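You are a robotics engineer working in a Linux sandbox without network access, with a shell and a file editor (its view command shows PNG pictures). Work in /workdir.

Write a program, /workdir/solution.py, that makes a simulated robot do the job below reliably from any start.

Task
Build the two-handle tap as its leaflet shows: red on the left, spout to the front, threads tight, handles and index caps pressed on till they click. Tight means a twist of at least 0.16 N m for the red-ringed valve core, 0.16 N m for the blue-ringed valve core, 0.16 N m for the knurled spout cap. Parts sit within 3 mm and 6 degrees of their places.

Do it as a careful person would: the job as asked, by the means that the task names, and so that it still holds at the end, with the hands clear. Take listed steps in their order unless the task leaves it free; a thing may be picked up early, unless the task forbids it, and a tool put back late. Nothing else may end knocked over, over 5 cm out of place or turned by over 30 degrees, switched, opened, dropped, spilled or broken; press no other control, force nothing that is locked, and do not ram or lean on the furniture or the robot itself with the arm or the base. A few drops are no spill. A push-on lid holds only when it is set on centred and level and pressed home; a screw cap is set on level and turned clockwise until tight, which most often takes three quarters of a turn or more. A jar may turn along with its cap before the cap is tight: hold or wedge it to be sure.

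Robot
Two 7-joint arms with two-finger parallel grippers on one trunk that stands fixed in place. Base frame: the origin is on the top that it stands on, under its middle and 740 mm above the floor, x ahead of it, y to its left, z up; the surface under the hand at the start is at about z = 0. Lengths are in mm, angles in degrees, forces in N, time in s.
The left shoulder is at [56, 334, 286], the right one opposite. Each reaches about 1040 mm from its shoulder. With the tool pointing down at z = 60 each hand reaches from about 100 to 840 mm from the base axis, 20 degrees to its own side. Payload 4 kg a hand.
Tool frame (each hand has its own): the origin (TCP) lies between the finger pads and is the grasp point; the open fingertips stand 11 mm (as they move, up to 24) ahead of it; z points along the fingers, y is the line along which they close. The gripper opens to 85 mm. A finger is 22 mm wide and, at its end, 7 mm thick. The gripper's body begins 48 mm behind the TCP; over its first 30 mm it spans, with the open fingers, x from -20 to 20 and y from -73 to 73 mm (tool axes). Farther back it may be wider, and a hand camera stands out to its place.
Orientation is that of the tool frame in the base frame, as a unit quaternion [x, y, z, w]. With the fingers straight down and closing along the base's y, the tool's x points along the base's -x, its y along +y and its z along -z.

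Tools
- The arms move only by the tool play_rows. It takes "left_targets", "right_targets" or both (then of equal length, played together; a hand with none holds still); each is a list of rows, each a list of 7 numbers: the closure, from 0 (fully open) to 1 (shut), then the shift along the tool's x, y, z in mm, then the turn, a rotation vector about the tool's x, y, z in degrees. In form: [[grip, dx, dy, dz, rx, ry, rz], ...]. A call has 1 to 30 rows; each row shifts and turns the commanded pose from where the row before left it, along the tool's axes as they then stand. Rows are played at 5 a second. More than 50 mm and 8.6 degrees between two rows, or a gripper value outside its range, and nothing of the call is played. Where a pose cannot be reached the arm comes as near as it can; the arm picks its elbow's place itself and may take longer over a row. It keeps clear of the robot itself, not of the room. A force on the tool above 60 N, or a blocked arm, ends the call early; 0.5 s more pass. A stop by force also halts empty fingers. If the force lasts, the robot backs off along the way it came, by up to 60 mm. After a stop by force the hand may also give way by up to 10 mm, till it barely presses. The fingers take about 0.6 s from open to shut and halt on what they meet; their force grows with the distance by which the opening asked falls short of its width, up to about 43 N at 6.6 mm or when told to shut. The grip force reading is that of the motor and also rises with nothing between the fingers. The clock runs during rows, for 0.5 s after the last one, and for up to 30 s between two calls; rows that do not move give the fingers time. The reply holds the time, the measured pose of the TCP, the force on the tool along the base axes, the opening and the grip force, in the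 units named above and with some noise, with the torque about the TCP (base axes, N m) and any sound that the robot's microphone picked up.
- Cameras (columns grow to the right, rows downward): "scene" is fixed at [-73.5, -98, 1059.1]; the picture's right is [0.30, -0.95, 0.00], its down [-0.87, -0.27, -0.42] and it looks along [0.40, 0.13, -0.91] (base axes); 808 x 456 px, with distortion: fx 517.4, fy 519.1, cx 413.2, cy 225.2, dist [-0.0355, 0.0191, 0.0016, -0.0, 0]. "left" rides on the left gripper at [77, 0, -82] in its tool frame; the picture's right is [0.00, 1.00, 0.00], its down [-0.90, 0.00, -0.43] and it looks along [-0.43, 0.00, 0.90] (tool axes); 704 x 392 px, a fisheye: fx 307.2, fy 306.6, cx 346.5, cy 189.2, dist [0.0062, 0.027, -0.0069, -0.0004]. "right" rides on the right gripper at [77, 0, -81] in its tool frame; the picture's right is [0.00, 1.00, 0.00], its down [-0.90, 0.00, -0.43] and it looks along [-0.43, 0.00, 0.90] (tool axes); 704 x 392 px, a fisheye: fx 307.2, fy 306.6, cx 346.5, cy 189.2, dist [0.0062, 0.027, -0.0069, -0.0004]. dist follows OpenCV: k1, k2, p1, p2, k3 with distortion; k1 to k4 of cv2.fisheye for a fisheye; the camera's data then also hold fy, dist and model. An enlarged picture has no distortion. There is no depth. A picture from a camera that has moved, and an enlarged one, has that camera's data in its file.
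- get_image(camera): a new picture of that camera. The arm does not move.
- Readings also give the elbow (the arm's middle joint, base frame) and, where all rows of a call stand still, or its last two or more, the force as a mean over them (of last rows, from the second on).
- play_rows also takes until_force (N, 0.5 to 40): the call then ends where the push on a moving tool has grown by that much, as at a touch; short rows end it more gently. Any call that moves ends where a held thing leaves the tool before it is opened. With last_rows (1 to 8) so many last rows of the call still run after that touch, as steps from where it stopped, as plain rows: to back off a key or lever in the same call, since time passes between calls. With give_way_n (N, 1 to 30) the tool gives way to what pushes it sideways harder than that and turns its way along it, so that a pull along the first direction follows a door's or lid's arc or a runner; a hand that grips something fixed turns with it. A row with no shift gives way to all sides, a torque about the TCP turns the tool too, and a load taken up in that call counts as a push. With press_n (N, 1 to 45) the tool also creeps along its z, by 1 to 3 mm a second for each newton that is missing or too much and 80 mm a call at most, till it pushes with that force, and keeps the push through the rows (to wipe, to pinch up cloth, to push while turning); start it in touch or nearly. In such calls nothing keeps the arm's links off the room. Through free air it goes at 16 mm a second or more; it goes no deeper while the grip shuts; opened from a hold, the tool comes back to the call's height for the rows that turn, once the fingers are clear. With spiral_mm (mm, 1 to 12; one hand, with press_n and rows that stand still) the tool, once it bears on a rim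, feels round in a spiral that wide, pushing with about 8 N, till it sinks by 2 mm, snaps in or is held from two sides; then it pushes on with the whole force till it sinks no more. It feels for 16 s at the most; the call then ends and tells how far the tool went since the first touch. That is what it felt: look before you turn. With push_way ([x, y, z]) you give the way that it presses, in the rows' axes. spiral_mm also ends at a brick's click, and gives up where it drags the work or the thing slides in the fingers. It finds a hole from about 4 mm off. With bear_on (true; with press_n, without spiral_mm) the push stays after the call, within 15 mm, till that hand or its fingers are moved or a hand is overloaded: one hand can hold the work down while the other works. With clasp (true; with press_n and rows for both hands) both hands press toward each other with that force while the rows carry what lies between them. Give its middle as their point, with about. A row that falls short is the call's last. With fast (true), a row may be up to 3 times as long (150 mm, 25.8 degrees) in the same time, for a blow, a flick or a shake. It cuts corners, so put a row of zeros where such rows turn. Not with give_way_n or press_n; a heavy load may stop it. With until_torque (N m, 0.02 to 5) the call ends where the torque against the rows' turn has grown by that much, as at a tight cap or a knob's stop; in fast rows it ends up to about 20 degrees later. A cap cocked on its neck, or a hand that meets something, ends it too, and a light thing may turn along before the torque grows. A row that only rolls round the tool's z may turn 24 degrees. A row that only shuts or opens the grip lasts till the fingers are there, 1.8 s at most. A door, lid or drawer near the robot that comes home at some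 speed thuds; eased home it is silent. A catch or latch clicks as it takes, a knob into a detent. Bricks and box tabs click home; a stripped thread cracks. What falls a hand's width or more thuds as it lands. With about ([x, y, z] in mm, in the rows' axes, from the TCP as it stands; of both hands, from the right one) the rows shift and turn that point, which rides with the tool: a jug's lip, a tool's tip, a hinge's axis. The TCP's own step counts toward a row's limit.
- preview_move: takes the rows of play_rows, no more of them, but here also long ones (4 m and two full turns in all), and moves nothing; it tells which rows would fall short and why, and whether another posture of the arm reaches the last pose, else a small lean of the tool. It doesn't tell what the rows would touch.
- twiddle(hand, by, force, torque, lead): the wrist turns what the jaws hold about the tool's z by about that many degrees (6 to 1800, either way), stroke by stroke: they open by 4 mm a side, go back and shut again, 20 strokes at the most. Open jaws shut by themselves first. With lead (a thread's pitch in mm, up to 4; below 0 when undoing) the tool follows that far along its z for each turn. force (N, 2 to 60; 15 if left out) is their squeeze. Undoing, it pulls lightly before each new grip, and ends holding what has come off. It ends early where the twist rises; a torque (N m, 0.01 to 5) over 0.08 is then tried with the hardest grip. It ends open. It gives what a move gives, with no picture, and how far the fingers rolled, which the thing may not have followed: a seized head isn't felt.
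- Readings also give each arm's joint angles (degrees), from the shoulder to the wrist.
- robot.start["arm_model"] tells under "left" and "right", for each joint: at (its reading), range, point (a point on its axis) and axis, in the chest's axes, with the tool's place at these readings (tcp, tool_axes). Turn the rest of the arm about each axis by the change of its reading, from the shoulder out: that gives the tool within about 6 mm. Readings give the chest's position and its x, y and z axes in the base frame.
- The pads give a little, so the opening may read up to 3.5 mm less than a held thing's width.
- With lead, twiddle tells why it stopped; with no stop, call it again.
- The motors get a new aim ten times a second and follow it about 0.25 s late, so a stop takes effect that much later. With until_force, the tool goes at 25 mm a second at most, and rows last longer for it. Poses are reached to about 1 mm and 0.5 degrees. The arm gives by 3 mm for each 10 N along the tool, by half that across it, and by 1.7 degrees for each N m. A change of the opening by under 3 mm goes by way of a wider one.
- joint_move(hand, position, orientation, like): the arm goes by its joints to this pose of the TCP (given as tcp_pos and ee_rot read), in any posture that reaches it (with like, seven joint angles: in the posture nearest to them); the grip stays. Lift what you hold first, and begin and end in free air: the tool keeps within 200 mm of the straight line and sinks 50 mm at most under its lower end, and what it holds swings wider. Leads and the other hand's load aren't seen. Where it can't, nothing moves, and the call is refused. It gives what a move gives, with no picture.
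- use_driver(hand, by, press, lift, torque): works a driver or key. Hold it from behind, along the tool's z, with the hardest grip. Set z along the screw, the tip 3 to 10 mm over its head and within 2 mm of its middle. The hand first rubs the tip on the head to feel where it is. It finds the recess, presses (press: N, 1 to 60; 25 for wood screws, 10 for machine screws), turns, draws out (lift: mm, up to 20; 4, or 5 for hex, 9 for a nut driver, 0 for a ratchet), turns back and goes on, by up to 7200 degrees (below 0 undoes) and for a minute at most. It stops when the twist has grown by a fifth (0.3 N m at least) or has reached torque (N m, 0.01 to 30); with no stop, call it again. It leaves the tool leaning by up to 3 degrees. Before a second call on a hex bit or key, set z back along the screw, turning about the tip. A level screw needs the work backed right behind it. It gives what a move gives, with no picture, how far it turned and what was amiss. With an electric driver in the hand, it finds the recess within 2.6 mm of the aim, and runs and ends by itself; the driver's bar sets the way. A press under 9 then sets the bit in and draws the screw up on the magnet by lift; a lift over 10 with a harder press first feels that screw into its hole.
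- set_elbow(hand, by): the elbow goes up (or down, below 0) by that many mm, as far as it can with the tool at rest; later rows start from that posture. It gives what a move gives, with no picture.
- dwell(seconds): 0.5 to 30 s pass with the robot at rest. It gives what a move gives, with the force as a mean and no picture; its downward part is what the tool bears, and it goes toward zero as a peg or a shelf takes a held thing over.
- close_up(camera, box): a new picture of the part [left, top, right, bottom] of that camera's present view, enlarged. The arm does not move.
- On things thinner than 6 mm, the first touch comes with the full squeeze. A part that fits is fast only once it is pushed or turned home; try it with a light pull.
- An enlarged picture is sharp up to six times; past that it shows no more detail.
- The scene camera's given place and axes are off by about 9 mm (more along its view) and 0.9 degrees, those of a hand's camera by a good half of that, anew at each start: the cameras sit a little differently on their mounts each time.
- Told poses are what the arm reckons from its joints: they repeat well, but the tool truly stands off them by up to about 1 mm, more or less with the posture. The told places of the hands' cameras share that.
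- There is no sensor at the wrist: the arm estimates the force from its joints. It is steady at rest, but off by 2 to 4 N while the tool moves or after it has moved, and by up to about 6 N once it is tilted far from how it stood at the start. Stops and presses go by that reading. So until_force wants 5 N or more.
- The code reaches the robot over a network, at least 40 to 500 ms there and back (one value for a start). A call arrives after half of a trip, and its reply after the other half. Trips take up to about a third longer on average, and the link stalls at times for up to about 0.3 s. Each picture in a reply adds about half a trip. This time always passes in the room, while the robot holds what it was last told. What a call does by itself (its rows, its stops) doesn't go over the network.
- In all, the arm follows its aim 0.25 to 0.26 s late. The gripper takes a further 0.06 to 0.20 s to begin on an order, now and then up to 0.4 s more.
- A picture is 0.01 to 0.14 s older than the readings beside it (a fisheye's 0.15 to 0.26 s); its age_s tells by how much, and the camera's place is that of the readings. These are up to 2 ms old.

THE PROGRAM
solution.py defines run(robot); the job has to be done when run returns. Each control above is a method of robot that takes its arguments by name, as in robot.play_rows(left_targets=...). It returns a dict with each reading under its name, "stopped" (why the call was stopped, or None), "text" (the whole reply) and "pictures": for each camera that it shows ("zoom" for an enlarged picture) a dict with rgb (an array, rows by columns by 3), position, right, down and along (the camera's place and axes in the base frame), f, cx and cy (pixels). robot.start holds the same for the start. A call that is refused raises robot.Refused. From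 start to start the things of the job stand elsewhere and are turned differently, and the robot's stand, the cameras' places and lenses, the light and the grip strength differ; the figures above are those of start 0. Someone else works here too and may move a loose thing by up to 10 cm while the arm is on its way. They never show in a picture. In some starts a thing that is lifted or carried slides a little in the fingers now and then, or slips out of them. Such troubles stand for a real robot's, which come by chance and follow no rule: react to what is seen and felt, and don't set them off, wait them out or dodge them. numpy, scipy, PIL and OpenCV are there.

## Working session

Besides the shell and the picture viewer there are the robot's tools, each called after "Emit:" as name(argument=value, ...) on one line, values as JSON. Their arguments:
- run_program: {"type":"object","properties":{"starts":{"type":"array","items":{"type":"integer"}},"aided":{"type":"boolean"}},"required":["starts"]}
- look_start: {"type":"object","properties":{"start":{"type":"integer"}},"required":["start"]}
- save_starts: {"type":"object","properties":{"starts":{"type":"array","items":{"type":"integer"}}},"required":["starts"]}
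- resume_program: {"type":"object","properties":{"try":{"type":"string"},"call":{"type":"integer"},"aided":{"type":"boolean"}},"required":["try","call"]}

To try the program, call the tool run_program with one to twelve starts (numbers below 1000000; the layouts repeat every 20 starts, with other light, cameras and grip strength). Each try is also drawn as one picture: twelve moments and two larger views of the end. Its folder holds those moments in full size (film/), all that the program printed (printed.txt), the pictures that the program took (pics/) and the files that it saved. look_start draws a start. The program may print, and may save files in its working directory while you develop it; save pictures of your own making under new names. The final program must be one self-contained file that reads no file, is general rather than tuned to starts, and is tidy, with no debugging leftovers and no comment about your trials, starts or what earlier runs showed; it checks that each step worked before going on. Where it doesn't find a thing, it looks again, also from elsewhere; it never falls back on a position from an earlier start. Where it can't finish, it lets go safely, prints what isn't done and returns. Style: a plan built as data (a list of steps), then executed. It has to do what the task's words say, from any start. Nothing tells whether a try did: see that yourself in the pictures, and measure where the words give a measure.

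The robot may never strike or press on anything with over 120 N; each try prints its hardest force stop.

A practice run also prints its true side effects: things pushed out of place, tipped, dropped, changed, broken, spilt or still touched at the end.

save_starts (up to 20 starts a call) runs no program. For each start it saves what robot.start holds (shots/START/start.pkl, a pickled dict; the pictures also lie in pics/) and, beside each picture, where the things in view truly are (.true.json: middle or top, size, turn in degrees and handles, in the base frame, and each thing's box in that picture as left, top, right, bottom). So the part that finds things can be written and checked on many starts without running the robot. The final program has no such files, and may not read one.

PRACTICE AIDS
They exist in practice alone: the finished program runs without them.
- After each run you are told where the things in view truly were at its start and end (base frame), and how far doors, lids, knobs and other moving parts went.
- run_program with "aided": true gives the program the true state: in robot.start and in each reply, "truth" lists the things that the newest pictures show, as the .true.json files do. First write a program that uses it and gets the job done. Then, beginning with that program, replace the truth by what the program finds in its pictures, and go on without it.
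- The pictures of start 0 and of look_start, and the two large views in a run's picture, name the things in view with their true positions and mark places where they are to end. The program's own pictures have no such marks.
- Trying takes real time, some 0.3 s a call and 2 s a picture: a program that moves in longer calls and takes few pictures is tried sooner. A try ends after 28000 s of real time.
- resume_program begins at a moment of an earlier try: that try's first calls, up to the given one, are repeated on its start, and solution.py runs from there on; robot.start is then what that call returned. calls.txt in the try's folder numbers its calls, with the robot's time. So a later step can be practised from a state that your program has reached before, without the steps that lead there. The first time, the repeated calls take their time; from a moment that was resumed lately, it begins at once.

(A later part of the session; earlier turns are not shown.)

```bash
cd /workdir && cat src/35_edges.py src/36_calib.py src/40_find.py
```

```text
# ---------------------------------------------------------------- fitting shapes to edges

def model_edges(shape, eye):
    """Points and tangents on a shape's rims, flanks and limbs as seen from an eye in its frame."""
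    ring = heading(np.arange(0, 360, 5))
    pieces = [(ring * r + UP * z, np.cross(UP, ring)) for r, z in shape.rims]
    away = np.hypot(*eye[:2])
    for (r, bottom), (_, top) in zip(shape.outline, shape.outline[1:]):
        if top - bottom > 6.5 and away > r + 0.3 * abs(eye[2]):
            line = np.outer(np.arange(bottom + 1, top, 1.5), UP)
            for side in np.degrees(np.arccos(r / away)) * np.array([-1, 1]):
                pieces.append((line + r * heading(bearing(eye) + side), UP + 0 * line))
    for (*centre, r), following in zip(shape.limbs, shape.limbs[1:] + shape.limbs[:1]):
        sight, onward = unit(eye - centre), np.subtract(following[:3], centre)
        across = unit(np.cross(sight, onward))
        is_end = np.linalg.norm(onward) > 12
        spokes = ring[::3 if is_end else 36] @ [across, np.cross(sight, across), sight]
        pieces.append((centre + r * spokes, np.cross(sight, spokes)))
    return [np.vstack(column) for column in zip(*pieces)]


def shown_edges(view, shape, foot, axes, hidden):
    """The shape's edge points that show in a view, with their pixels and normals there."""
    eye = (view.origin - foot) @ axes
    points, tangents = model_edges(shape, eye)
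    way = points + unit(eye - points) * (0.25 * np.arange(17) ** 2)[:, None, None]
    keep = ~shape.contains(way).any(axis=0) & view.shows(foot + points @ axes.T, 3)
    if hidden:
        keep &= ~hidden(foot + way @ axes.T).any(axis=0)
    places = foot + points[keep] @ axes.T
    pixels = view.project(places)
    along = unit(view.project(places + 0.1 * tangents[keep] @ axes.T) - pixels)
    return points[keep], pixels, along[:, ::-1] * [1, -1]


def edge_field(view, shrink):
    """The doubled direction of the edges in a shrunk view; its length is 1 at a clear edge."""
    small = cv2.resize(view.rgb, None, fx=shrink, fy=shrink, interpolation=cv2.INTER_AREA)
    small = cv2.GaussianBlur(small.astype(np.float32), (0, 0), 0.7)
    gx, gy = (cv2.Sobel(small, -1, dx, 1 - dx, scale=0.125) for dx in (1, 0))
    doubled = np.stack([gx * gx - gy * gy, 2 * gx * gy], -1).sum(axis=2)
    return doubled / ((gx * gx + gy * gy).sum(axis=2, keepdims=True) + 100)


def spread_over(reach, step, *directions):
    """Shifts by up to reach along each of some directions."""
    line = step * np.arange(-round(reach / step), round(reach / step) + 1)
    return np.array(list(product(line, repeat=len(directions)))) @ np.array(directions, float)


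def search(views, shape, poses, shifts, hidden=None, detail=2.5):
    """For each pose (foot, axes), the shift that matches the edges best; the best pose first."""
    shrinks = [min(1.0, detail / max(view.scale(poses[0][0]), 1)) for view in views]
    fields = [edge_field(view, shrink) for view, shrink in zip(views, shrinks)]
    found = []
    for foot, axes in poses:
        scores, count = np.zeros(len(shifts)), 50
        for view, shrink, field in zip(views, shrinks, fields):
            points, pixels, normals = shown_edges(view, shape, foot, axes, hidden)
            if len(points):
                centre = foot + axes @ points.mean(axis=0)
                moves = view.project(centre + shifts) - view.project(centre)
                seen = sample(field, np.float32(moves * shrink)[:, None]
                              + np.float32((pixels + 0.5) * shrink - 0.5))
                doubled = np.float32(heading(2 * bearing(normals))[:, :2])
                scores += seen.reshape(len(shifts), -1) @ doubled.ravel()
                count += len(points)
        found.append((scores.max() / count, foot + shifts[scores.argmax()], axes))
    return [pose[1:] for pose in sorted(found, key=lambda pose: -pose[0])]


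def trace_edges(view, shape, foot, axes, window, hidden):
    """The sharpest edge within window (mm) of each edge point, and how many points were sought."""
    points, pixels, normals = shown_edges(view, shape, foot, axes, hidden)
    if not len(points):
        return points, pixels, normals, 0
    half = max(2.0, window * view.scale(foot + axes @ points.mean(axis=0)))
    steps = np.arange(-np.ceil(half) - 2, np.ceil(half) + 2.1, 0.5)
    lines = sample(view.rgb, pixels[:, None] + normals[:, None] * steps[:, None]).astype(float)
    slope = np.linalg.norm(ndimage.gaussian_filter1d(lines, 2.0, axis=1, order=1), axis=2) * 2
    peaks = (slope == ndimage.maximum_filter1d(slope, 3, axis=1)) & (np.abs(steps) <= half)
    best = (np.sqrt(slope) * peaks * np.exp(-0.7 * (steps / half) ** 2)).argmax(axis=1)
    rows = np.arange(len(best))
    before, peak, after = (slope[rows, best + k] for k in (-1, 0, 1))
    shift = steps[best] + 0.25 * (after - before) / np.maximum(2 * peak - before - after, 1e-6)
    keep = peaks[rows, best] & (peak > 4)
    return points[keep], (pixels + normals * shift[:, None])[keep], normals[keep], len(points)


@dataclass
class Fit:
    """A shape's pose, and the share of its edges that was found there."""
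    foot: np.ndarray
    axes: np.ndarray
    quality: float


def refine(views, shape, pose, spreads, hidden=None, start=0.0):
    """Fits the numbers of pose(numbers) -> (foot, axes), which may stray from 0 by spreads."""
    def misses(numbers):
        foot, axes = pose(numbers)
        return np.concatenate([((view.project(foot + points @ axes.T) - pixels) * normals).sum(axis=1)
                               for view, (points, pixels, normals, _) in zip(views, traces)])

    numbers = start + np.zeros(len(spreads))
    for window in (1.2, 0.7, 0.4):
        traces = [trace_edges(view, shape, *pose(numbers), window, hidden) for view in views]
        if len(misses(numbers)) < 20:
            return Fit(*pose(numbers), 0.0)
        numbers = least_squares(lambda n: np.append(misses(n), n / spreads), numbers,
                                loss="soft_l1", f_scale=0.4, max_nfev=15).x
    foot, axes = pose(numbers)
    near = np.abs(misses(numbers)) < max(0.8, 0.25 * views[0].scale(foot))
    return Fit(foot, axes, near.sum() / sum(trace[3] for trace in traces))


def fit_resting(views, shape, foot, axes, reach, hidden=None):
    """Finds a shape that rests as in this pose, within reach of it and perhaps turned a little."""
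    shifts = spread_over(reach, 0.7, *np.eye(3)[:2])
    foot, axes = search(views, shape, [(foot, axes)], shifts, hidden)[0]
    return refine(views, shape, lambda n: (foot + at(n, 0), turn("z", n[2]) @ axes), (10, 10, 10),
                  hidden)


def fit_held(view, shape, foot, axes, pivot, tool, hidden):
    """Finds a shape between the pads, where it may have slid, or leant over about pivot."""
    def shifted(n):
        lean = spin(n[3] * tool[:, 1])
        return pivot + tool @ n[:3] + lean @ (foot - pivot), lean @ axes

    sight = unit((pivot - view.origin) @ tool * [1, 0, 1])
    across = spread_over(12, 0.4, tool @ np.cross(sight, (0, 1, 0)))
    starts = [np.zeros(4)]
    for leans, step in (((0,), 1.5), ((-24, -16, -8, 8, 16, 24), 4)):
        poses = [shifted(np.append(depth, lean))
                 for depth in spread_over(12, step, sight) for lean in leans]
        place, turned = search([view], shape, poses, across, hidden, 3.5)[0]
        lean = Rotation.from_matrix(turned @ axes.T).as_rotvec(degrees=True) @ tool[:, 1]
        starts.append(np.append((place - shifted(np.array([0, 0, 0, lean]))[0]) @ tool, lean))
    fits = [refine([view], shape, shifted, (0.4, 0.5, 0.7, 0.7), hidden, start) for start in starts]
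    return max(fits, key=lambda fit: fit.quality + 0.08 * (fit is fits[0]))


def solve_mount(pictures, mount, board, reach):
    """The camera's mount and the tap's body that together explain pictures of the body.

    Also gives how far (mm) the cups and the post were seen from their places at the worst.
    """
    sights = []
    for picture, (shape, station) in product(pictures, ((CUP, HOT), (POST, MIDDLE), (CUP, COLD))):
        view = View(picture, mount)
        fit = fit_resting([view], shape, board.place(station), UPRIGHT, reach)
        if fit.quality > 0.3:
            z = np.mean(shape.rims, axis=0)[1]
            sights.append((picture, station, z, view.project(fit.foot + z * UP)))
    if len(sights) < 2 * len(pictures):
        raise Trouble("the cups and the post do not show clearly")

    def misses(numbers):
        body = Board(at(numbers[6:8], 0), numbers[8])
        return np.concatenate([
            (View(picture, numbers[:6]).on_level(pixel, z) - body.place(station))[:2]
            for picture, station, z, pixel in sights])

    numbers = least_squares(
        lambda n: np.append(misses(n), n[:6] / [25, 25, 25, 2.5, 2.5, 2.5]),
        [*mount, *board.middle[:2], board.yaw], loss="soft_l1", f_scale=0.3, max_nfev=30).x
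    return numbers[:6], Board(at(numbers[6:8], 0), numbers[8]), np.abs(misses(numbers)).max()


# ---------------------------------------------------------------- finding things by colour

def ramp(value, zero, one):
    return np.clip((value - zero) / (one - zero), 0, 1)


def tints(view):
    """Soft masks of the colours in a view, judged against the table's wood in it."""
    r, g, b = cv2.split(np.log(cv2.GaussianBlur(view.rgb.astype(np.float32), (0, 0), 0.7) + 8))
    woody = ((r - g > 0.03) & (r - g < 0.3) & (g - b > 0.15) & (g - b < 0.6)
             & (g - b > r - g) & (g > 4.5))
    if woody.sum() < 100:
        raise Trouble("the table does not show in the picture")
    redness = r - g - np.median((r - g)[woody]) + 0.13
    wood_yellow = np.median((g - b)[woody])
    yellowness = g - b - (0.3 * wood_yellow - 0.04)
    light = np.exp(g - np.median(g[woody]))
    warmth = yellowness / (0.7 * wood_yellow + 0.04)
    plain = ramp(warmth, 0.62, 0.42) * ramp(yellowness, -0.3, -0.2) * ramp(redness, 0.25, 0.15)
    masks = {
        "plain": plain,
        "pale": plain * ramp(light, 0.35, 0.55),
        "white": plain * ramp(light, 0.95, 1.1),
        "dark": ramp(light, 0.7, 0.5),
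        "sharp": ramp(cv2.morphologyEx(b, cv2.MORPH_GRADIENT, np.ones((3, 3))), 0.12, 0.24),
        "wood": (ramp(warmth, 0.42, 0.62) * ramp(yellowness, 0.65, 0.5)
                 * ramp(redness, 0.33, 0.25) * ramp(light, 0.3, 0.45)),
        "brown": (ramp(redness, 0.2, 0.28) * ramp(redness, 0.75, 0.6)
                  * ramp(yellowness - redness, 0.2, 0.1) * ramp(light, 0.9, 0.75)),
        "brass": ramp(yellowness, 0.42, 0.6) * ramp(redness - yellowness, 0.1, -0.1),
        "red": ramp(redness, 0.45, 0.7) * ramp(redness - yellowness, 0.1, 0.35),
        "blue": ramp(redness + yellowness, -0.25, -0.55),
    }
    masks.update({"not " + name: 1 - mask for name, mask in masks.items()})
    return {name: mask.astype(np.float32) for name, mask in masks.items()}


class TableMap:
    """A grid over the table on which views are laid flat."""

    def __init__(self, low, high, step):
        self.step = step
        self.x, self.y = (np.arange(low[k], high[k], step) for k in (0, 1))
        self.xy = np.stack(np.meshgrid(self.x, self.y, indexing="ij"), -1)

    def flatten(self, view, mask, z):
        """The mask of an enlarged view at the height z."""
        cells = np.float32([(0, 0), (100, 0), (100, 100), (0, 100)])
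        places = view.on_level(cells + view.size / 2, z)[:, :2]
        grid = np.float32((places - self.xy[0, 0]) / self.step)[:, ::-1]
        warp = cv2.getPerspectiveTransform(np.float32(cells + view.size / 2), grid.copy())
        return cv2.warpPerspective(mask, warp, (len(self.y), len(self.x)))

    def band_share(self, flat, inner, outer):
        offsets = np.arange(-np.ceil(outer / self.step), np.ceil(outer / self.step) + 1) * self.step
        radius = np.hypot(*np.meshgrid(offsets, offsets))
        kernel = ((radius >= inner) & (radius <= outer)).astype(np.float32)
        return cv2.filter2D(flat, -1, kernel / kernel.sum(), borderType=cv2.BORDER_CONSTANT)


def around(view, mask, foot, marks):
    """The mask at marks (radius, height) about a foot, for each whole degree of bearing."""
    marks = np.array(marks, float)
    points = foot + heading(np.arange(360))[:, None] * marks[:, :1] + UP * marks[:, 1:]
    return sample(mask, view.project(points))


def folded_bearing(values, fold):
    """The bearing of a pattern that repeats fold times in a turn, and how clear it is."""
    wave = (values.mean(axis=1) * np.exp(1j * fold * np.radians(np.arange(360)))).sum()
    return np.degrees(np.angle(wave)) / fold, abs(wave) / (values.mean(axis=1).sum() + 1e-6)


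def tube_bearing(view, masks, foot):
    """The bearing of the spout's tube over the table, and how much of the tube shows."""
    arch = SPOUT_TUBE[3:11]
    along = around(view, masks["plain"], foot, arch)
    best = np.zeros(360)
    for k, (radius, _) in enumerate(arch):
        half = int(np.degrees(7 / radius))
        line = ndimage.uniform_filter1d(along[:, k], 2 * half + 1, mode="wrap")
        best += line - (np.roll(line, 2 * half + 2) + np.roll(line, -2 * half - 2)) / 2
    return float(best.argmax()), best.max() / len(arch)


def describe(view, masks, kind, place):
    """An upright part at a place, turned as a view shows and scored by its tube, arms or rest."""
    foot, yaw, score = at(place, 0), 0.0, 1.0
    if kind is SPOUT:
        yaw, share = tube_bearing(view, masks, foot)
        score = ramp(share, 0.2, 0.45)
    elif kind.shape is HANDLE:
        bands = around(view, masks[kind.tint], foot, ((15.5, 16), (16.5, 16), (17.5, 16)))
        yaw, clear = folded_bearing(bands, 4)
        score = ramp(clear, 0.15, 0.45)
    elif kind is SLIDE_RING:
        rest = around(view, masks["brown"], foot, ((24, 2), (26, 2)))
        yaw, _ = folded_bearing(rest, 2)
        foot[2], score = (REST_TOP, 1.0) if rest.mean() > 0.25 else (0.0, 0.7)
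    return Part(kind, foot, turn("z", yaw), float(score))


def band_peaks(view, masks, bands):
    """The places in an enlarged view that have these bands of tints round them, with scores."""
    corners = view.on_level(np.array(list(product((0, 1), (0, 1)))) * view.size, 20)[:, :2]
    table = TableMap(np.maximum(corners.min(0), -800), np.minimum(corners.max(0), 800), 1.25)
    score = 1
    for tint, z, inner, outer, enough in bands:
        share = table.band_share(table.flatten(view, masks[tint], z), inner, outer)
        score = score * (0.95 * ramp(share, 0.35 * enough, enough) + 0.05 * share)
    for i, j in np.argwhere((score == ndimage.maximum_filter(score, 21)) & (score > 0.25))[:300]:
        near = np.s_[max(i - 4, 0):i + 5, max(j - 4, 0):j + 5]
        weight = np.maximum(score[near] - 0.7 * score[i, j], 0)[..., None]
        yield (table.xy[near] * weight).sum(axis=(0, 1)) / weight.sum(), float(score[i, j])


def spot_parts(view, kinds):
    """Everything in an enlarged view that looks like an upright part of these kinds."""
    masks, found = tints(view), []
    for kind in kinds:
        for place, score in band_peaks(view, masks, kind.bands):
            found.append(describe(view, masks, kind, place))
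            found[-1].score *= score
    return [part for part in found if part.score > 0.25]


def spot_lumps(view, kind, board):
    """Everything in an enlarged view that may be a part of this kind, however it lies."""
    masks, found = tints(view), []
    size = np.hypot(kind.shape.radius, kind.shape.height / 2) + 8 * (kind.shape is HANDLE)
    for ground, beneath in ((0.0, "wood"), (BOARD_TOP, "brown"), (DECK_TOP, "plain")):
        bands = [(kind.stuff, ground + 12, 0, 0.7 * size, 0.3)]
        if kind.shape is HANDLE:
            bands = [(kind.stuff, ground + 14, 13, 20, 0.15), ("plain", ground + 20, 0, 11, 0.6)]
        bands += [("sharp", ground + 10, 0, size + 2, 0.1),
                  ("not " + kind.stuff, ground + 10, size + 2, size + 9, 0.9),
                  (beneath, ground, size + 2, size + 9, 0.3 if ground else 0.65)]
        found += [Part(kind, at(place, ground), UPRIGHT, score - 0.1 * bool(ground))
                  for place, score in band_peaks(view, masks, bands)
                  if board.ground(at(place, 0)) == ground]
    return found


def spot_board(view):
    """The tap's body by its brass, its bright deck and its labels; and how well it matches."""
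    masks = {name: cv2.GaussianBlur(mask, (0, 0), 1.0) for name, mask in tints(view).items()}
    marks = {
        "brass": [(0, 0, 60), (0, 0, 85), (0, 0, 110)]
        + [(x, s + y, 69) for s in (HOT, COLD) for x, y in ((14, 0), (-14, 0), (0, 14), (0, -14))],
        "plain": [(x, y, 43) for x in (-20, 20) for y in (-40, 40)],
        "brown": [(0, 116, BOARD_TOP), (0, -116, BOARD_TOP), (43, 0, BOARD_TOP), (-43, 0, BOARD_TOP)],
        "red": [(-LABEL_OUT - 3, HOT + y, BOARD_TOP) for y in (-21, 21)],
        "blue": [(-LABEL_OUT - 3, COLD + y, BOARD_TOP) for y in (-22, 22)],
    }
    pixels = np.argwhere(masks["brass"] > 0.5)[:, ::-1]
    middles = np.unique(np.round(view.on_level(pixels, 85)[:, :2] / 3), axis=0)[:8000] * 3
    best = (0.0, None)
    for yaw in range(-180, 180, 2) if len(middles) else ():
        score = 1
        for tint, points in marks.items():
            points = np.pad(middles, ((0, 0), (0, 1)))[:, None] + np.array(points) @ turn("z", yaw).T
            share = sample(masks[tint], view.project(points)).mean(axis=1)
            score = score * (share ** 3 if tint == "brass" else 0.2 + 0.8 * share)
        if score.max() > best[0]:
            best = (float(score.max()), Board(at(middles[score.argmax()], 0), float(yaw)))
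    return best


@dataclass
class Room:
    """The table's corners (walls stand at its back and left) and the leaflet's lower edge."""
    low: np.ndarray
    high: np.ndarray
    leaflet: np.ndarray
    leaflet_yaw: float


def spot_room(views):
    """Measures the table and the leaflet in enlarged views that together cover the table."""
    table = TableMap((-250, -800), (950, 800), 2.0)
    wood = paper = seen = 0
    for view in views:
        masks = tints(view)
        wood = np.maximum(wood, table.flatten(view, masks["wood"], 0))
        paper = paper + table.flatten(view, masks["pale"], 2)
        seen = seen + table.flatten(view, np.ones_like(masks["wood"]), 2)
    paper = paper / np.maximum(seen, 1)
    patches, _ = ndimage.label(ndimage.binary_opening(wood > 0.5, np.ones((7, 7))))
    top = patches == 1 + np.bincount(patches.ravel(), minlength=2)[1:].argmax()
    xs, ys = table.x[top.sum(axis=1) > 40], table.y[top.sum(axis=0) > 60]
    if not len(xs) or not len(ys):
        raise Trouble("the table was not found")
    offsets = np.stack(np.meshgrid(np.arange(-100, 101, 2.0), np.arange(-230, 231, 2.0),
                                   indexing="ij"), -1)
    best = (-np.inf, None, 0)
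    for yaw in range(-20, 21):
        depth, side = np.moveaxis(offsets @ turn("z", yaw)[:2, :2], -1, 0)
        sheet = (depth >= 0) & (depth < 8) & (abs(side) < 210)
        border = (depth > -8) & (depth < 8) & (abs(side) < 222) & ~sheet
        score = (cv2.filter2D(paper - wood, -1, np.float32(sheet) - np.float32(border))
                 * (table.x[:, None] > 200) * (table.x[:, None] < xs[-1] - 100))
        if score.max() > best[0]:
            best = (score.max(), table.xy.reshape(-1, 2)[score.argmax()], yaw)
    return Room(np.array([xs[0], ys[0]]), np.array([xs[-1], ys[-1]]), at(best[1], 0), best[2])
```

```bash
cd /workdir && cat src/50_kin.py src/55_clear.py src/60_hand.py
```

```text
# ---------------------------------------------------------------- the arm's joints

class Chain:
    """A 7-joint arm as shoulder, elbow and wrist, taken from the robot's arm model."""

    def __init__(self, model, chest):
        points = np.array([*model["point"], model["tcp"]], float) + chest
        axes = np.array([*model["axis"], *model["tool_axes"]], float)
        for i, reading in enumerate(model["at"]):
            back = spin(-reading * unit(axes[i]))
            points[i + 1:] = (points[i + 1:] - points[i]) @ back.T + points[i]
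            axes[i + 1:] = axes[i + 1:] @ back.T
        self.signs = np.sign(axes[:7].sum(axis=1))
        self.tool = np.round(axes[7:].T)
        self.shoulder = at(points[0], points[1, 2])
        self.upper, self.fore, self.hand = np.diff(points[[1, 3, 5, 7], 2])
        self.limits = np.array(model["range"], float)

    def forward(self, joints):
        """Elbow, wrist, TCP and tool axes for rows of joint angles."""
        q = np.moveaxis(np.asarray(joints) * self.signs, -1, 0)
        axes = turn("z", q[0]) @ turn("y", q[1])
        elbow = self.shoulder + self.upper * axes[..., 2]
        axes = axes @ turn("z", q[2]) @ turn("y", q[3])
        wrist = elbow + self.fore * axes[..., 2]
        axes = axes @ turn("z", q[4]) @ turn("y", q[5]) @ turn("z", q[6]) @ self.tool
        return elbow, wrist, wrist + self.hand * axes[..., 2], axes

    def inverse(self, tcp, axes, swivel=0.0):
        """Joint angles for poses, the elbow swung by swivel from its highest place.

        Also gives how many degrees the joints stay from their ends (below 0: out of reach).
        """
        span = tcp - self.hand * axes[..., 2] - self.shoulder
        length = np.linalg.norm(span, axis=-1)
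        along = unit(span)
        side = unit(np.cross(UP, along))
        swing = np.radians(np.asarray(swivel, float))[..., None]
        out = np.cross(along, side) * np.cos(swing) + side * np.sin(swing)
        foot = (length ** 2 + self.upper ** 2 - self.fore ** 2) / (2 * length)
        rise = np.sqrt(np.maximum(self.upper ** 2 - foot ** 2, 0))
        elbow = along * foot[..., None] + out * rise[..., None]

        def aim(frame, v, near):
            v = np.einsum("...ji,...j->...i", frame, v)
            about = bearing(v)
            bend = np.degrees(np.arctan2(np.hypot(v[..., 0], v[..., 1]), v[..., 2]))
            flip = np.abs(wrap(about - near)) > 120
            about, bend = np.where(flip, wrap(about + 180), about), np.where(flip, -bend, bend)
            return about, bend, frame @ turn("z", about) @ turn("y", bend)

        q1, q2, frame = aim(np.eye(3), elbow, bearing(span))
        q3, q4, frame = aim(frame, span - elbow, 0)
        q5, q6, frame = aim(frame, axes[..., 2], 0)
        q7 = bearing(np.einsum("...ji,...j->...i", frame, (axes @ self.tool.T)[..., 0]))
        joints = np.stack(np.broadcast_arrays(q1, q2, q3, q4, q5, q6, q7), -1) * self.signs
        spare = np.minimum(joints - self.limits[:, 0], self.limits[:, 1] - joints).min(axis=-1)
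        return joints, np.minimum(spare, (self.upper + self.fore - length) / 2)


# ---------------------------------------------------------------- keeping clear

def tip_reach(opening):
    """How far the fingertips stand ahead of the TCP."""
    return float(np.interp(opening, (0, 10, 30, 47, 65, 85), (24, 24.3, 23.6, 21.6, 17.8, 11.1)))


def hand_balls(opening):
    """Balls (x, y, z, radius) that fill the hand, in the tool's frame."""
    y, tip = opening / 2, tip_reach(opening)
    finger = [(x, y + 3.5, tip - 4, 4.2) for x in (-7.5, 0, 7.5)]
    finger += [(x, y + 7, tip - back, 7.5) for x in (-4.5, 4.5) for back in (12, 23, 34)]
    finger += [(0, y + 9, tip - 49, 16)]
    finger += [tuple(b) for b in np.linspace((0, y + 23, tip - 51, 13), (0, 59, -78, 16), 3)]
    body = [(0, side, -68, 23) for side in (-20, 20)] + [(-41, 0, -90, 17), (-41, 0, -110, 17)]
    body += [(0, 0, z, 43) for z in (-120, -155, -190, -225, -260)] + [(0, 0, -310, 66)]
    body += [(80, 0, -96, 24)] + [(52, side, -152, 25) for side in (-27, 0, 27)]
    return np.array(finger + [(x, -y, z, r) for x, y, z, r in finger] + body, float)


def part_balls(kind):
    """Balls that fill a part, in its own frame."""
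    shape, balls = kind.shape, []
    size = min(4.0, shape.height / 2)
    for z in np.linspace(size, shape.height - size, int(shape.height // 10) + 1):
        out = max(np.interp(z, *np.array(shape.outline).T[::-1]) - size, 0)
        balls += [(*out * heading(a)[:2], z, size) for a in range(0, 360, 45 if out else 360)]
    return np.array(balls + list(shape.limbs), float)


def moved(balls, place, axes):
    """Balls given in a frame, for one or many poses of that frame."""
    centres = np.asarray(place)[..., None, :] + balls[:, :3] @ np.swapaxes(axes, -1, -2)
    return np.concatenate([centres, np.broadcast_to(balls[:, 3:], centres.shape[:-1] + (1,))], -1)


def link_balls(start, end, shares, radius):
    """Balls along a link, for one or many of its poses."""
    shares = np.array(shares)[:, None]
    centres = start[..., None, :] * (1 - shares) + end[..., None, :] * shares
    return np.concatenate([centres, np.full(centres.shape[:-1] + (1,), float(radius))], -1)


def block(xy, bottom, top, rounding, half=(0, 0), yaw=0.0):
    """An upright box with rounded sides; with no half sizes, a cylinder."""
    return (xy[0], xy[1], (bottom + top) / 2, *half, (top - bottom) / 2, rounding, yaw)


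def ball_blocks(balls):
    return [block(b, b[2] - b[3], b[2] + b[3], b[3]) for b in balls]


def part_blocks(part):
    shape, foot = part.kind.shape, part.foot
    if not part.upright:
        return ball_blocks(moved(part_balls(part.kind), foot, part.axes))
    tiers = ((15.5, 24.5), (8, 32), (4, CORE.height)) if shape is CORE else ((shape.radius, shape.height),)
    return ([block(foot, foot[2], foot[2] + z, r) for r, z in tiers]
            + ball_blocks(moved(np.reshape(shape.limbs, (-1, 4)), foot, part.axes)))


def board_blocks(board):
    blocks = [block(board.middle, 0, BOARD_TOP, 1, (50, 125), board.yaw),
              block(board.middle, 0, 7, 1, (13, 145), board.yaw),
              block(board.middle, 0, DECK_TOP, 20, (11, 85), board.yaw)]
    blocks += [block(board.middle, 0, z, r) for r, z in ((17, 52), (10, 104.5), (6, POST.height))]
    return blocks + [block(board.place(s), 0, CUP.height, CUP.radius) for s in (HOT, COLD)]


TRUNK_BLOCKS = [block((0, 0), 0, 42, 51), block((0, 0), 0, 68, 44), block((0, 0), 0, 100, 32),
                block((-22, 0), 95, 125, 2, (86, 25))]
TRUNK_BLOCKS += [block((24 - 0.21 * z, 0), z - 30, z + 30, 24) for z in range(150, 800, 60)]


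def gaps_to_blocks(balls, blocks):
    """The least gap between each set of balls and the blocks."""
    flat = balls.reshape(-1, 4)
    gaps = np.full(len(flat), 100.0)
    for x, y, z, half_x, half_y, half_z, rounding, yaw in blocks:
        reach = np.hypot(half_x, half_y) + rounding + 30 + flat[:, 3]
        near = np.flatnonzero((abs(flat[:, 0] - x) < reach) & (abs(flat[:, 1] - y) < reach))
        out = np.abs((flat[near, :3] - (x, y, z)) @ turn("z", yaw)) - (half_x, half_y, half_z)
        side = np.linalg.norm(np.maximum(out[:, :2], 0), axis=1) - rounding
        gap = (np.hypot(np.maximum(side, 0), np.maximum(out[:, 2], 0))
               + np.minimum(np.maximum(side, out[:, 2]), 0))
        gaps[near] = np.minimum(gaps[near], gap - flat[near, 3])
    return np.minimum(gaps.reshape(balls.shape[:-1]).min(axis=-1), 30)


def gaps_to_room(balls, room):
    """The least gap between each set of balls and the walls or the leaning leaflet."""
    local = (balls[..., :3] - room.leaflet) @ turn("z", room.leaflet_yaw)
    sheet = np.maximum(0.485 * local[..., 2] - 0.874 * local[..., 0],
                       np.maximum(abs(local[..., 1]) - 211, local[..., 2] - 267))
    walls = (room.high - balls[..., :2]).min(axis=-1)
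    return (np.minimum(sheet - 3, walls - 2) - balls[..., 3]).min(axis=-1)


# ---------------------------------------------------------------- one arm with its hand

STILL = np.zeros(6)


class Hand:
    """Moves one arm, keeps track of its commanded pose and looks through its camera."""

    def __init__(self, robot, side):
        start = robot.start
        self.robot, self.side = robot, side
        self.chain = Chain(start["arm_model"][side], start["chest position"])
        self.outward = np.sign(self.chain.shoulder[1])
        self.swivel, self.trail = 0.0, []
        self.mount, self.drift = np.zeros(6), np.zeros(3)
        self.board = None
        self.load = None
        self.heard = ""
        self.take(start)
        self.aim_here()
        self.gap = min(self.opening, 85.0)
        self.clear_height = self.place[2]
        self.lens = start["pictures"][side]
        camera = View(self.lens)
        self.camera_place = (camera.origin - self.place) @ self.axes
        self.camera_axes = self.axes.T @ camera.axes

    def take(self, reply):
        self.place = np.array(reply[f"{self.side}_tcp_pos"], float)
        self.axes = Rotation.from_quat(reply[f"{self.side}_ee_rot"]).as_matrix()
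        self.joints = np.array(reply[f"{self.side}_joint angles"], float)
        self.force = np.array(reply[f"{self.side}_contact_force"], float)
        self.opening = reply[f"{self.side}_opening"]
        self.heard += reply["text"]
        return reply

    def aim_here(self):
        self.aim, self.aim_axes = self.place.copy(), self.axes.copy()

    def call(self, control, **arguments):
        try:
            return getattr(self.robot, control)(**arguments)
        except self.robot.Refused as refusal:
            raise Trouble(f"{control} was refused: {refusal}") from None

    def rest(self):
        self.take(self.call("dwell", seconds=0.5))

    def play(self, steps, **options):
        """Plays rows (shift and turn) with the present grip; gives why they stopped, if they did."""
        rows = [[1 - self.gap / 85, *map(float, step)] for step in steps]
        reply = self.take(self.call("play_rows", **{f"{self.side}_targets": rows}, **options))
        for step in np.array(steps, float):
            self.aim = self.aim + self.aim_axes @ step[:3]
            self.aim_axes = self.aim_axes @ spin(step[3:])
        stopped = reply["stopped"]
        if stopped and "row's line" in stopped:
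            line = unit(self.aim_axes @ np.array(steps[-1][:3], float))
            self.aim = self.aim + line * ((self.place - self.aim) @ line)
        elif stopped or "press_n" in options:
            self.aim_here()
        return stopped

    def slide(self, place, axes=None, pace=20.0, **options):
        """Goes along a straight line, pace mm a row; gives why it stopped, if it did."""
        axes = self.aim_axes if axes is None else axes
        way = place - self.aim
        twist = Rotation.from_matrix(self.aim_axes.T @ axes).as_rotvec(degrees=True)
        count = int(np.ceil(max(np.linalg.norm(way) / pace, np.linalg.norm(twist) / 6, 1)))
        steps = [[*(way / count) @ self.aim_axes @ spin(twist * k / count), *twist / count]
                 for k in range(count)]
        for first in range(0, count, 30):
            stopped = self.play(steps[first:first + 30], **options)
            if stopped:
                return stopped
        return None

    def go(self, place, axes=None, pace=20.0, **options):
        """Like slide, but anything short of arriving is a trouble."""
        stopped = self.slide(place, axes, pace, **options)
        if not stopped and np.linalg.norm(self.place - place) > 2.5:
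            self.aim = self.place.copy()
            stopped = self.slide(place, axes, pace, **options)
        if np.linalg.norm(self.place - place) > (2 if stopped else 4):
            raise Trouble(f"the {self.side} hand did not arrive: {stopped or 'out of reach'}")

    def lift(self, **options):
        """Goes straight back up to the height at which the hand came."""
        if self.place[2] < self.clear_height - 5:
            self.go(at(self.aim, self.clear_height), **options)

    def swing(self, joints, splits=2):
        """Goes by the joints to a posture; in shorter legs if the robot finds no way in one."""
        _, _, place, axes = self.chain.forward(joints)
        self.trail.append(self.joints)
        try:
            reply = self.take(self.call(
                "joint_move", hand=self.side, position=place.tolist(), like=joints.tolist(),
                orientation=Rotation.from_matrix(axes).as_quat().tolist()))
        except Trouble:
            if not splits:
                raise
            self.swing((self.joints + joints) / 2, splits - 1)
            return self.swing(joints, splits - 1)
        self.aim, self.aim_axes, self.clear_height = place, axes, self.place[2]
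        if reply["stopped"]:
            self.aim_here()
            raise Trouble(f"the {self.side} hand did not arrive: {reply['stopped']}")

    def arm_blocks(self, joints):
        """Blocks that hold the arm in a posture, with room to spare."""
        elbow, wrist, tcp, _ = self.chain.forward(joints)
        links = ((self.chain.shoulder, elbow, 1), (elbow, wrist, 1), (wrist, tcp, 0.6))
        balls = np.vstack([link_balls(a, b, np.linspace(0, end, 7), 63) for a, b, end in links])
        return ball_blocks(balls) + [block(tcp, tcp[2] - 30, 1200, 110)]

    def set_gap(self, gap):
        self.gap = float(np.clip(gap, 0, 85))
        self.play([STILL])

    def let_go(self):
        self.load = None
        self.set_gap(self.opening + 10 * (self.gap < self.opening - 3))

    def hides(self, points):
        """Which points lie within the fingers."""
        x, y, z = np.moveaxis((points - self.place) @ self.axes, -1, 0)
        return (abs(x) < 12) & (abs(abs(y) - self.opening / 2 - 7) < 8) & (z < tip_reach(self.opening) + 1)

    def held_part(self):
        """The held part where it now is."""
        return Part(self.load.kind, self.place + self.axes @ self.load.foot, self.axes @ self.load.axes)

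    def lens_view(self):
        """The camera where it now stands, with no new picture."""
        right, down, along = (self.axes @ self.camera_axes).T
        return View({**self.lens, "position": self.place + self.axes @ self.camera_place,
                     "right": right, "down": down, "along": along}, self.mount)

    def look(self, point, radius):
        """An enlarged view of what lies within radius of a point."""
        box = box_about(self.lens_view(), point, radius)
        picture = self.call("close_up", camera=self.side, box=box)["pictures"]["zoom"]
        told = View(picture, drift=self.drift)
        self.axes = told.axes @ self.camera_axes.T
        self.place = told.origin - self.axes @ self.camera_place
        return View(picture, self.mount, self.drift)


def box_about(view, point, radius):
    """A square of the view's picture that holds what lies within radius of a point."""
    if not view.shows(point):
        raise Trouble("the camera does not see that place")
    half = np.clip(view.focal[0] * np.arctan(radius / np.linalg.norm(point - view.origin)),
                   40, view.size.min() / 2)
    middle = np.clip(view.project(point), half, view.size - half)
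    return [int(v) for v in (*(middle - half), *(middle + half))]


@dataclass
class Stance:
    """A pose of a hand with the swing of its elbow."""
    hand: Hand
    place: np.ndarray
    axes: np.ndarray
    swivel: float = 0.0
    cost: float = 0.0

    def raised_to(self, z):
        return replace(self, place=at(self.place, max(z, self.place[2])))

    def solve(self):
        return self.hand.chain.inverse(self.place, self.axes, self.swivel)


def stance_by_base(hand, reach, inward, z, pitch=0.0):
    """A stance ahead of the hand's own base, turned inward by an angle."""
    yaw = -hand.outward * inward
    return Stance(hand, at(hand.chain.shoulder + reach * heading(yaw), z), hand_axes(yaw, pitch))


def parked(hand):
    return stance_by_base(hand, 445, 12, 650, -30)


@dataclass
class Load:
    """A held part: its foot, its axes and the point that the pads pinch, in the tool's frame."""
    kind: Kind
    grip: Grip
    foot: np.ndarray
    axes: np.ndarray
    pinched: np.ndarray

    def balls(self):
        return moved(part_balls(self.kind), self.foot, self.axes)

    @property
    def ready(self):
        """Whether it can be fitted as it is held."""
        return (self.grip is self.kind.grips[0] and abs(self.foot[0]) < 7.5
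                and angle_between(self.axes[:, 2], -UP) < 6)
```

```bash
cd /workdir && cat src/70_bench.py src/75_seek.py
```

```text
# ---------------------------------------------------------------- moving over the table

NO_BALLS = np.zeros((0, 4))
CRUISE = 140.0      # with the TCP this high, hand and load pass over every loose part
HOVER = 190.0       # and this high, the hand passes over the tap
ROOMY = 12.0        # a gap that is wide enough to swing through without care
JOINT_SWEEP = np.array([1, 1, 1, 1, 0.5, 0.5, 0.2])


def waypoints(stance):
    """Postures through which an arm may come to a stance or leave it."""
    hand, wrist = stance.hand, stance.solve()[0][6]
    hubs = [stance_by_base(hand, *hub) for hub in ((380, 45, 260), (350, 25, 420))]
    points = [np.append(hub.solve()[0][:6], wrist) for hub in hubs]
    for z, share in product((0, 180, 240, 330), (0, 0.3, 0.7)):
        place = stance.place + share * at(hubs[0].place - stance.place, 0)
        joints, spare = replace(stance, place=place).raised_to(z).solve()
        if spare > 2 and (z > place[2] + 5 or share and not z):
            points.append(joints)
    return points


class Bench:
    """What is known of the table, and the moves of the two hands over it."""

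    def __init__(self, robot, kinds):
        self.hands = [Hand(robot, side) for side in ("left", "right")]
        self.wanted = list(kinds)
        self.room = self.board = None
        self.loose, self.fitted, self.rests = [], [], []
        self.mistaken, self.failed = [], []
        self.tries = 0

    def other(self, hand):
        return self.hands[hand is self.hands[0]]

    def lacks(self, kind):
        return self.wanted.count(kind) > sum(part.kind is kind for part in self.loose)

    def blocks(self, skip=None):
        parts = [part for part in self.loose + self.fitted if part is not skip]
        return board_blocks(self.board) + [b for part in parts for b in part_blocks(part)]

    def robot_blocks(self):
        return TRUNK_BLOCKS + [block(hand.chain.shoulder, 0, 335, 50) for hand in self.hands]

    def clearance(self, hand, joints, other_joints, gap, carried, skip=None):
        """How far an arm stays from everything, for rows of joint angles."""
        elbow, wrist, tcp, axes = hand.chain.forward(joints)
        gripper = moved(np.vstack([hand_balls(gap), carried]), tcp, axes)
        upper = link_balls(hand.chain.shoulder + 0 * elbow, elbow, (0.25, 0.5, 0.75, 1), 46)
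        lower = np.concatenate([gripper, link_balls(elbow, wrist, (0, 0.33, 0.66), 48)], -2)
        robot = self.robot_blocks() + self.other(hand).arm_blocks(other_joints)
        between = gripper[..., :, None, :3] - upper[..., None, :, :3]
        own = (np.linalg.norm(between, axis=-1).min(axis=-1) - gripper[..., 3] - 46).min(axis=-1)
        large = np.minimum.reduce([own, gaps_to_room(lower, self.room), gaps_to_blocks(lower, robot)])
        bare = gripper[..., :gripper.shape[-2] - len(carried), :]
        table = (bare[..., 2] - bare[..., 3] + 10 * (bare[..., 3] < 10)).min(axis=-1)
        return np.minimum.reduce([large - 6, table, gaps_to_blocks(gripper, self.blocks(skip))])

    def best_stance(self, hand, places, axes, gap, costs=0.0, top=CRUISE, carried=NO_BALLS, skip=None):
        """Of some poses, the best one that the hand can come down to from a height."""
        costs = costs + np.zeros(len(places))
        for failed in self.failed:
            costs += 40 * ((failed.hand is hand) & (np.linalg.norm(places - failed.place, axis=1) < 20)
                           & ((axes * failed.axes).sum(axis=(1, 2)) > 2.8))
        ways = places[:, None] + np.maximum(top - places[:, 2:], 0)[:, None] * np.outer(
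            (0, 0.1, 0.22, 0.4, 0.7, 1), UP)
        best, other_joints = None, parked(self.other(hand)).solve()[0]
        for swivel in (0, 20, -20, 40, -40):
            toll = costs + 0.5 * abs(swivel)
            joints, spare = hand.chain.inverse(ways, axes[:, None], swivel)
            smooth = np.abs(np.diff(joints, axis=1)).max(axis=(1, 2)) < 30
            able = np.flatnonzero((spare.min(axis=1) > 3) & smooth
                                  & (toll < (best.cost if best else np.inf)))
            if not len(able):
                continue
            room = self.clearance(hand, joints[able], other_joints, gap, carried, skip).min(axis=1)
            wrist = joints[able, 0, 6]
            cost = (toll[able] + 3 * np.maximum(8 - room, 0) + np.where(room < 1, np.inf, 0)
                    + 0.01 * np.abs(wrist - hand.joints[6]) + (wrist / 100) ** 4)
            if cost.min() < (best.cost if best else np.inf):
                k = able[cost.argmin()]
                best = Stance(hand, places[k], axes[k], swivel, cost.min())
        return best

    def route(self, goal, leeway):
        """Joint angles through which an arm swings clear of everything to a stance."""
        hand = goal.hand
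        carried = hand.load.balls() if hand.load else NO_BALLS
        ends = [hand.joints, goal.solve()[0]]

        def room(a, b):
            way = np.linspace(a, b, 2 + int(np.abs((b - a) * JOINT_SWEEP).max() / 1.5))
            return self.clearance(hand, way, self.other(hand).joints, hand.opening, carried).min()

        tightest = min(room(end, end) for end in ends) - 1
        if room(*ends) >= min(ROOMY, tightest):
            return []
        nodes = np.array(ends + hand.trail[-8:] + waypoints(goal)
                         + waypoints(Stance(hand, hand.place, hand.axes, hand.swivel)))
        lengths, checked = 20 + np.abs(nodes[:, None] - nodes).max(axis=2), set()
        while True:
            _, onward = dijkstra(lengths, indices=1, return_predecessors=True)
            if onward[0] < 0:
                raise Trouble(f"the {hand.side} hand has no clear way")
            way = [0]
            while way[-1] != 1:
                way.append(onward[way[-1]])
            legs = {frozenset(leg) for leg in zip(way, way[1:])} - checked
            if not legs:
                return nodes[way[1:-1]]
            checked |= legs
            for i, j in legs:
                gap = room(nodes[i], nodes[j])
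                clear = gap >= min(1, tightest) - leeway
                lengths[[i, j], [j, i]] += 20 * max(ROOMY - gap, 0) if clear else np.inf

    def swing(self, goal, leeway=0.0):
        """Takes a hand to a stance on a clear way, using up at most leeway of the margins."""
        for joints in self.route(goal, leeway):
            goal.hand.swing(joints)
        goal.hand.swing(goal.solve()[0])
        goal.hand.swivel = goal.swivel

    def park(self, hand):
        if np.linalg.norm(hand.place - parked(hand).place) > 20:
            self.swing(parked(hand), leeway=3)

    def park_both(self):
        for hand in sorted(self.hands, key=lambda hand: hand.place[2]):
            self.park(hand)

    def travel(self, goal):
        """Parks the other hand, then takes this one to a stance."""
        self.park(self.other(goal.hand))
        self.swing(goal)


# ---------------------------------------------------------------- looking for the parts

# Two sets of stances (reach, inward, height, pitch), with the spots (ahead, outward) seen from each.
SURVEYS = ((((350, 13, 520, -15), ((480, 390), (380, 70))),
            ((335, 20, 420, 4), ((170, 400), (130, 130)))),
           (((400, 30, 430, -12), ((500, 260), (330, -60))),
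            ((300, 2, 400, 0), ((250, 430), (120, 200)))))


def in_the_open(bench, hand_body, view, parts, known=()):
    """Those of the parts seen in a view that stand free on the table with nothing before them."""
    if not parts:
        return []
    feet = np.array([part.foot for part in parts])
    tops = feet + [[0, 0, part.kind.shape.height] for part in parts]
    rays, to_hand = unit(tops - view.origin), hand_body[:, :3] - view.origin
    along = rays @ to_hand.T
    beside = np.sqrt(np.maximum((to_hand ** 2).sum(axis=1) - along ** 2, 0))
    covered = ((along > 30) & (beside < hand_body[:, 3] + 2)).any(axis=1)
    sight = np.concatenate([link_balls(tops, tops - 400 * rays, np.linspace(0, 1, 41), 3),
                            link_balls(feet, tops, (0.5,), 8)], axis=1)
    gaps = np.minimum(gaps_to_room(sight, bench.room),
                      gaps_to_blocks(sight, board_blocks(bench.board) + bench.robot_blocks()
                                     + [b for part in (*bench.fitted, *known) for b in part_blocks(part)]))
    free = ~covered & (gaps > 0) & (feet[:, :2] > bench.room.low).all(axis=1)
    return [part for part, ok in zip(parts, free) if ok]


def overlap(a, b):
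    balls = moved(part_balls(a.kind), a.foot, a.axes)
    return gaps_to_blocks(balls, part_blocks(b)) < -3 or apart(a.middle, b.middle) < 18


def survey(bench, stations):
    """Looks over the whole table with both hands; gives each picture with its hand."""
    shots = []
    for pose, spots in stations:
        for hand in bench.hands:
            stance = stance_by_base(hand, *pose)
            if bench.room:
                bench.swing(stance)
            else:
                hand.swing(stance.solve()[0])
            body = moved(hand_balls(hand.opening), hand.place, hand.axes)
            shots += [(hand, body, hand.look(at((x, hand.outward * y), 0), 245).picture)
                      for x, y in spots]
    return shots


def take_stock(bench, shots):
    """Finds the upright loose parts in the pictures of a survey."""
    kinds = list(dict.fromkeys(bench.wanted))
    seen = [replace(part, score=0.7 * part.score) for part in bench.loose]
    for hand, body, picture in shots:
        view = View(picture, hand.mount, hand.drift)
        for part in in_the_open(bench, body, view, spot_parts(view, kinds)):
            fit = fit_resting([view], part.kind.shape, part.foot, part.axes, 6)
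            score = part.score * fit.quality + 0.25 * (part.kind.tint != "plain")
            doubts = sum(p.kind is part.kind and overlap(part, p) for p in bench.mistaken)
            seen.append(Part(part.kind, fit.foot, fit.axes, score * 0.4 ** doubts))
    bench.loose = []
    for part in sorted(seen, key=lambda part: -part.score):
        if (part.score > 0.25 and bench.lacks(part.kind)
                and not any(overlap(part, other) for other in bench.loose)):
            bench.loose.append(part)


def calibrate(bench, hand):
    """Measures how the camera sits on the hand, and where this arm has the tap's body."""
    board, pictures, frames, offsets = bench.board, [], [], []
    hand.mount, hand.drift = np.zeros(6), np.zeros(3)
    ahead = bearing(board.middle - hand.chain.shoulder)
    for station, z, yaw in ((MIDDLE, 260, ahead), (MIDDLE, 170, ahead + 120 * hand.outward),
                            (HOT, 170, board.yaw), (COLD, 170, board.yaw),
                            (MIDDLE, 170, ahead - 110 * hand.outward)):
        bench.travel(Stance(hand, board.place(station, z), hand_axes(yaw)))
        hand.rest()
        place = hand.place
        pictures.append(hand.look(board.place(MIDDLE, 75), 105).picture)
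        frames.extend(np.hstack([hand.axes, np.eye(3, 2)]))
        offsets.extend(pictures[-1]["position"] - place)
        if len(pictures) == 1:
            hand.mount, board, _ = solve_mount(pictures, hand.mount, board, 30)
    for reach in (22, 3):
        hand.mount, board, worst = solve_mount(pictures, hand.mount, board, reach)
    if worst > 2:
        raise Trouble(f"the {hand.side} camera's pictures of the body disagree")
    numbers = np.linalg.lstsq(np.array(frames), np.array(offsets), rcond=None)[0]
    hand.camera_place, hand.drift = numbers[:3], at(numbers[3:], 0)
    bench.board = hand.board = Board(board.middle - hand.drift, board.yaw)


def get_ready(bench):
    """Finds the table, the tap's body and the parts, and measures both hands' cameras."""
    shots = [shot for stations in SURVEYS[:1 + bench.tries] for shot in survey(bench, stations)]
    views = [View(picture) for *_, picture in shots]
    score, board = max(map(spot_board, views), key=lambda found: found[0])
    if score < 0.05:
        raise Trouble("the tap's body was not found")
    bench.board, bench.room = board, spot_room(views)
    for hand in bench.hands:
        calibrate(bench, hand)
    take_stock(bench, shots)


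def go_to_see(bench, hand, part, yaw):
    """Takes a hand to where its camera looks down on a part, at about this yaw if it can."""
    yaws = yaw + np.arange(-180, 180, 20)
    top = part.middle + UP * part.kind.shape.height / 2
    for back, z in ((0, CRUISE), (0, 200), (60, 240), (120, 280), (170, 330), (220, 380), (-80, 200)):
        places, axes = at(top, z) + back * heading(yaws), hand_axes(yaws)
        sight = link_balls(top + 0 * places, places + axes @ hand.camera_place,
                           np.linspace(0.1, 1, 30), 12)
        hidden = gaps_to_blocks(sight, bench.robot_blocks() + bench.blocks(part)) < 0
        stance = bench.best_stance(hand, places, axes, 85, 0.05 * abs(yaws - yaw) + 50 * hidden)
        if stance:
            return bench.travel(stance)
    raise Trouble(f"the {hand.side} hand cannot get a view of the {part.kind.name}")


def tint_share(view, part):
    """How much of the colour of its kind shows on top of an upright part; 1 is all of it."""
    _, z, inner, outer, enough = part.kind.bands[0]
    marks = [(r, min(z, part.kind.shape.height)) for r in np.linspace(inner, outer, 4)]
    return around(view, tints(view)[part.kind.tint], part.foot, marks).mean() / enough


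def look_closely(bench, hand, part):
    """Measures a loose part anew from where the hand is; it is forgotten if it is not there."""
    kind = part.kind
    extent = 45 * (kind is SPOUT)
    view = hand.look(part.middle + extent * part.axes[:, 0], 65 + extent)
    guesses = [part] + [p for p in spot_parts(view, [kind] * int(part.upright))
                        if apart(p.foot, part.foot) < 30]
    if ON_ITS_HEAD in kind.falls and abs(wrap(part.tilt, 180)) < 5:
        guesses += [guess.turned_over() for guess in guesses]
    fit = max((fit_resting([view], kind.shape, p.foot, p.axes, 7, hand.hides) for p in guesses),
              key=lambda fit: fit.quality)
    seen = Part(kind, fit.foot, fit.axes)
    if fit.quality < 0.45 or seen.upright and tint_share(view, seen) < 0.25:
        bench.loose.remove(part)
        bench.mistaken.append(part)
        raise Trouble(f"the {kind.name} is not where it was")
    part.foot, part.axes = fit.foot, fit.axes


def fit_fallen(views, kind, place):
    """The best fit of a part that stands or lies in any way near a place."""
    shape, fits = kind.shape, []
    for axis, tilt in (("y", 0), *kind.falls):
        alike = 1 if tilt % 180 == 0 and not shape.limbs else 90 if shape is HANDLE else 360
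        turned = turn("z", np.arange(0, alike, 4 if shape.limbs else 9)) @ turn(axis, tilt)
        poses = [(at(place - axes[:, 2] * shape.height / 2, place[2] + shape.depth(axes)), axes)
                 for axes in turned]
        for pose in search(views, shape, poses, spread_over(24, 1.3, *UPRIGHT[:2]), detail=1.2)[:3]:
            fits.append(fit_resting(views, shape, *pose, 2))
    return max(fits, key=lambda fit: fit.quality)


def seek_fallen(bench, kind, shots):
    """Looks from several sides at the likeliest lumps of a survey, till one is the missing part."""
    lumps, visited = [], []
    for hand, body, picture in shots:
        view = View(picture, hand.mount, hand.drift)
        lumps += in_the_open(bench, body, view, spot_lumps(view, kind, bench.board), bench.loose)
    for lump in sorted(lumps, key=lambda lump: -lump.score):
        if len(visited) == 4 or any(apart(lump.foot, place) < 20 for place in visited):
            continue
        visited.append(lump.foot)
        views = []
        for hand in sorted(bench.hands, key=lambda h: abs(apart(h.chain.shoulder, lump.foot) - 400)):
            for side in () if views else (-100, 0, 100):
                with suppress(Trouble):
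                    go_to_see(bench, hand, lump, bearing(lump.foot - hand.chain.shoulder) + side)
                    views.append(hand.look(lump.foot + 12 * UP, 65 + 45 * (kind is SPOUT)))
        fit = fit_fallen(views, kind, lump.foot) if views else None
        if fit and fit.quality > 0.5:
            return bench.loose.append(Part(kind, fit.foot, fit.axes, fit.quality))


def seek(bench, kind):
    """Surveys the table again, from two sets of places, while a part of this kind is missing."""
    for stations in SURVEYS:
        if bench.lacks(kind):
            bench.park_both()
            shots = survey(bench, stations)
            take_stock(bench, shots)
            if bench.lacks(kind):
                seek_fallen(bench, kind, shots)
```

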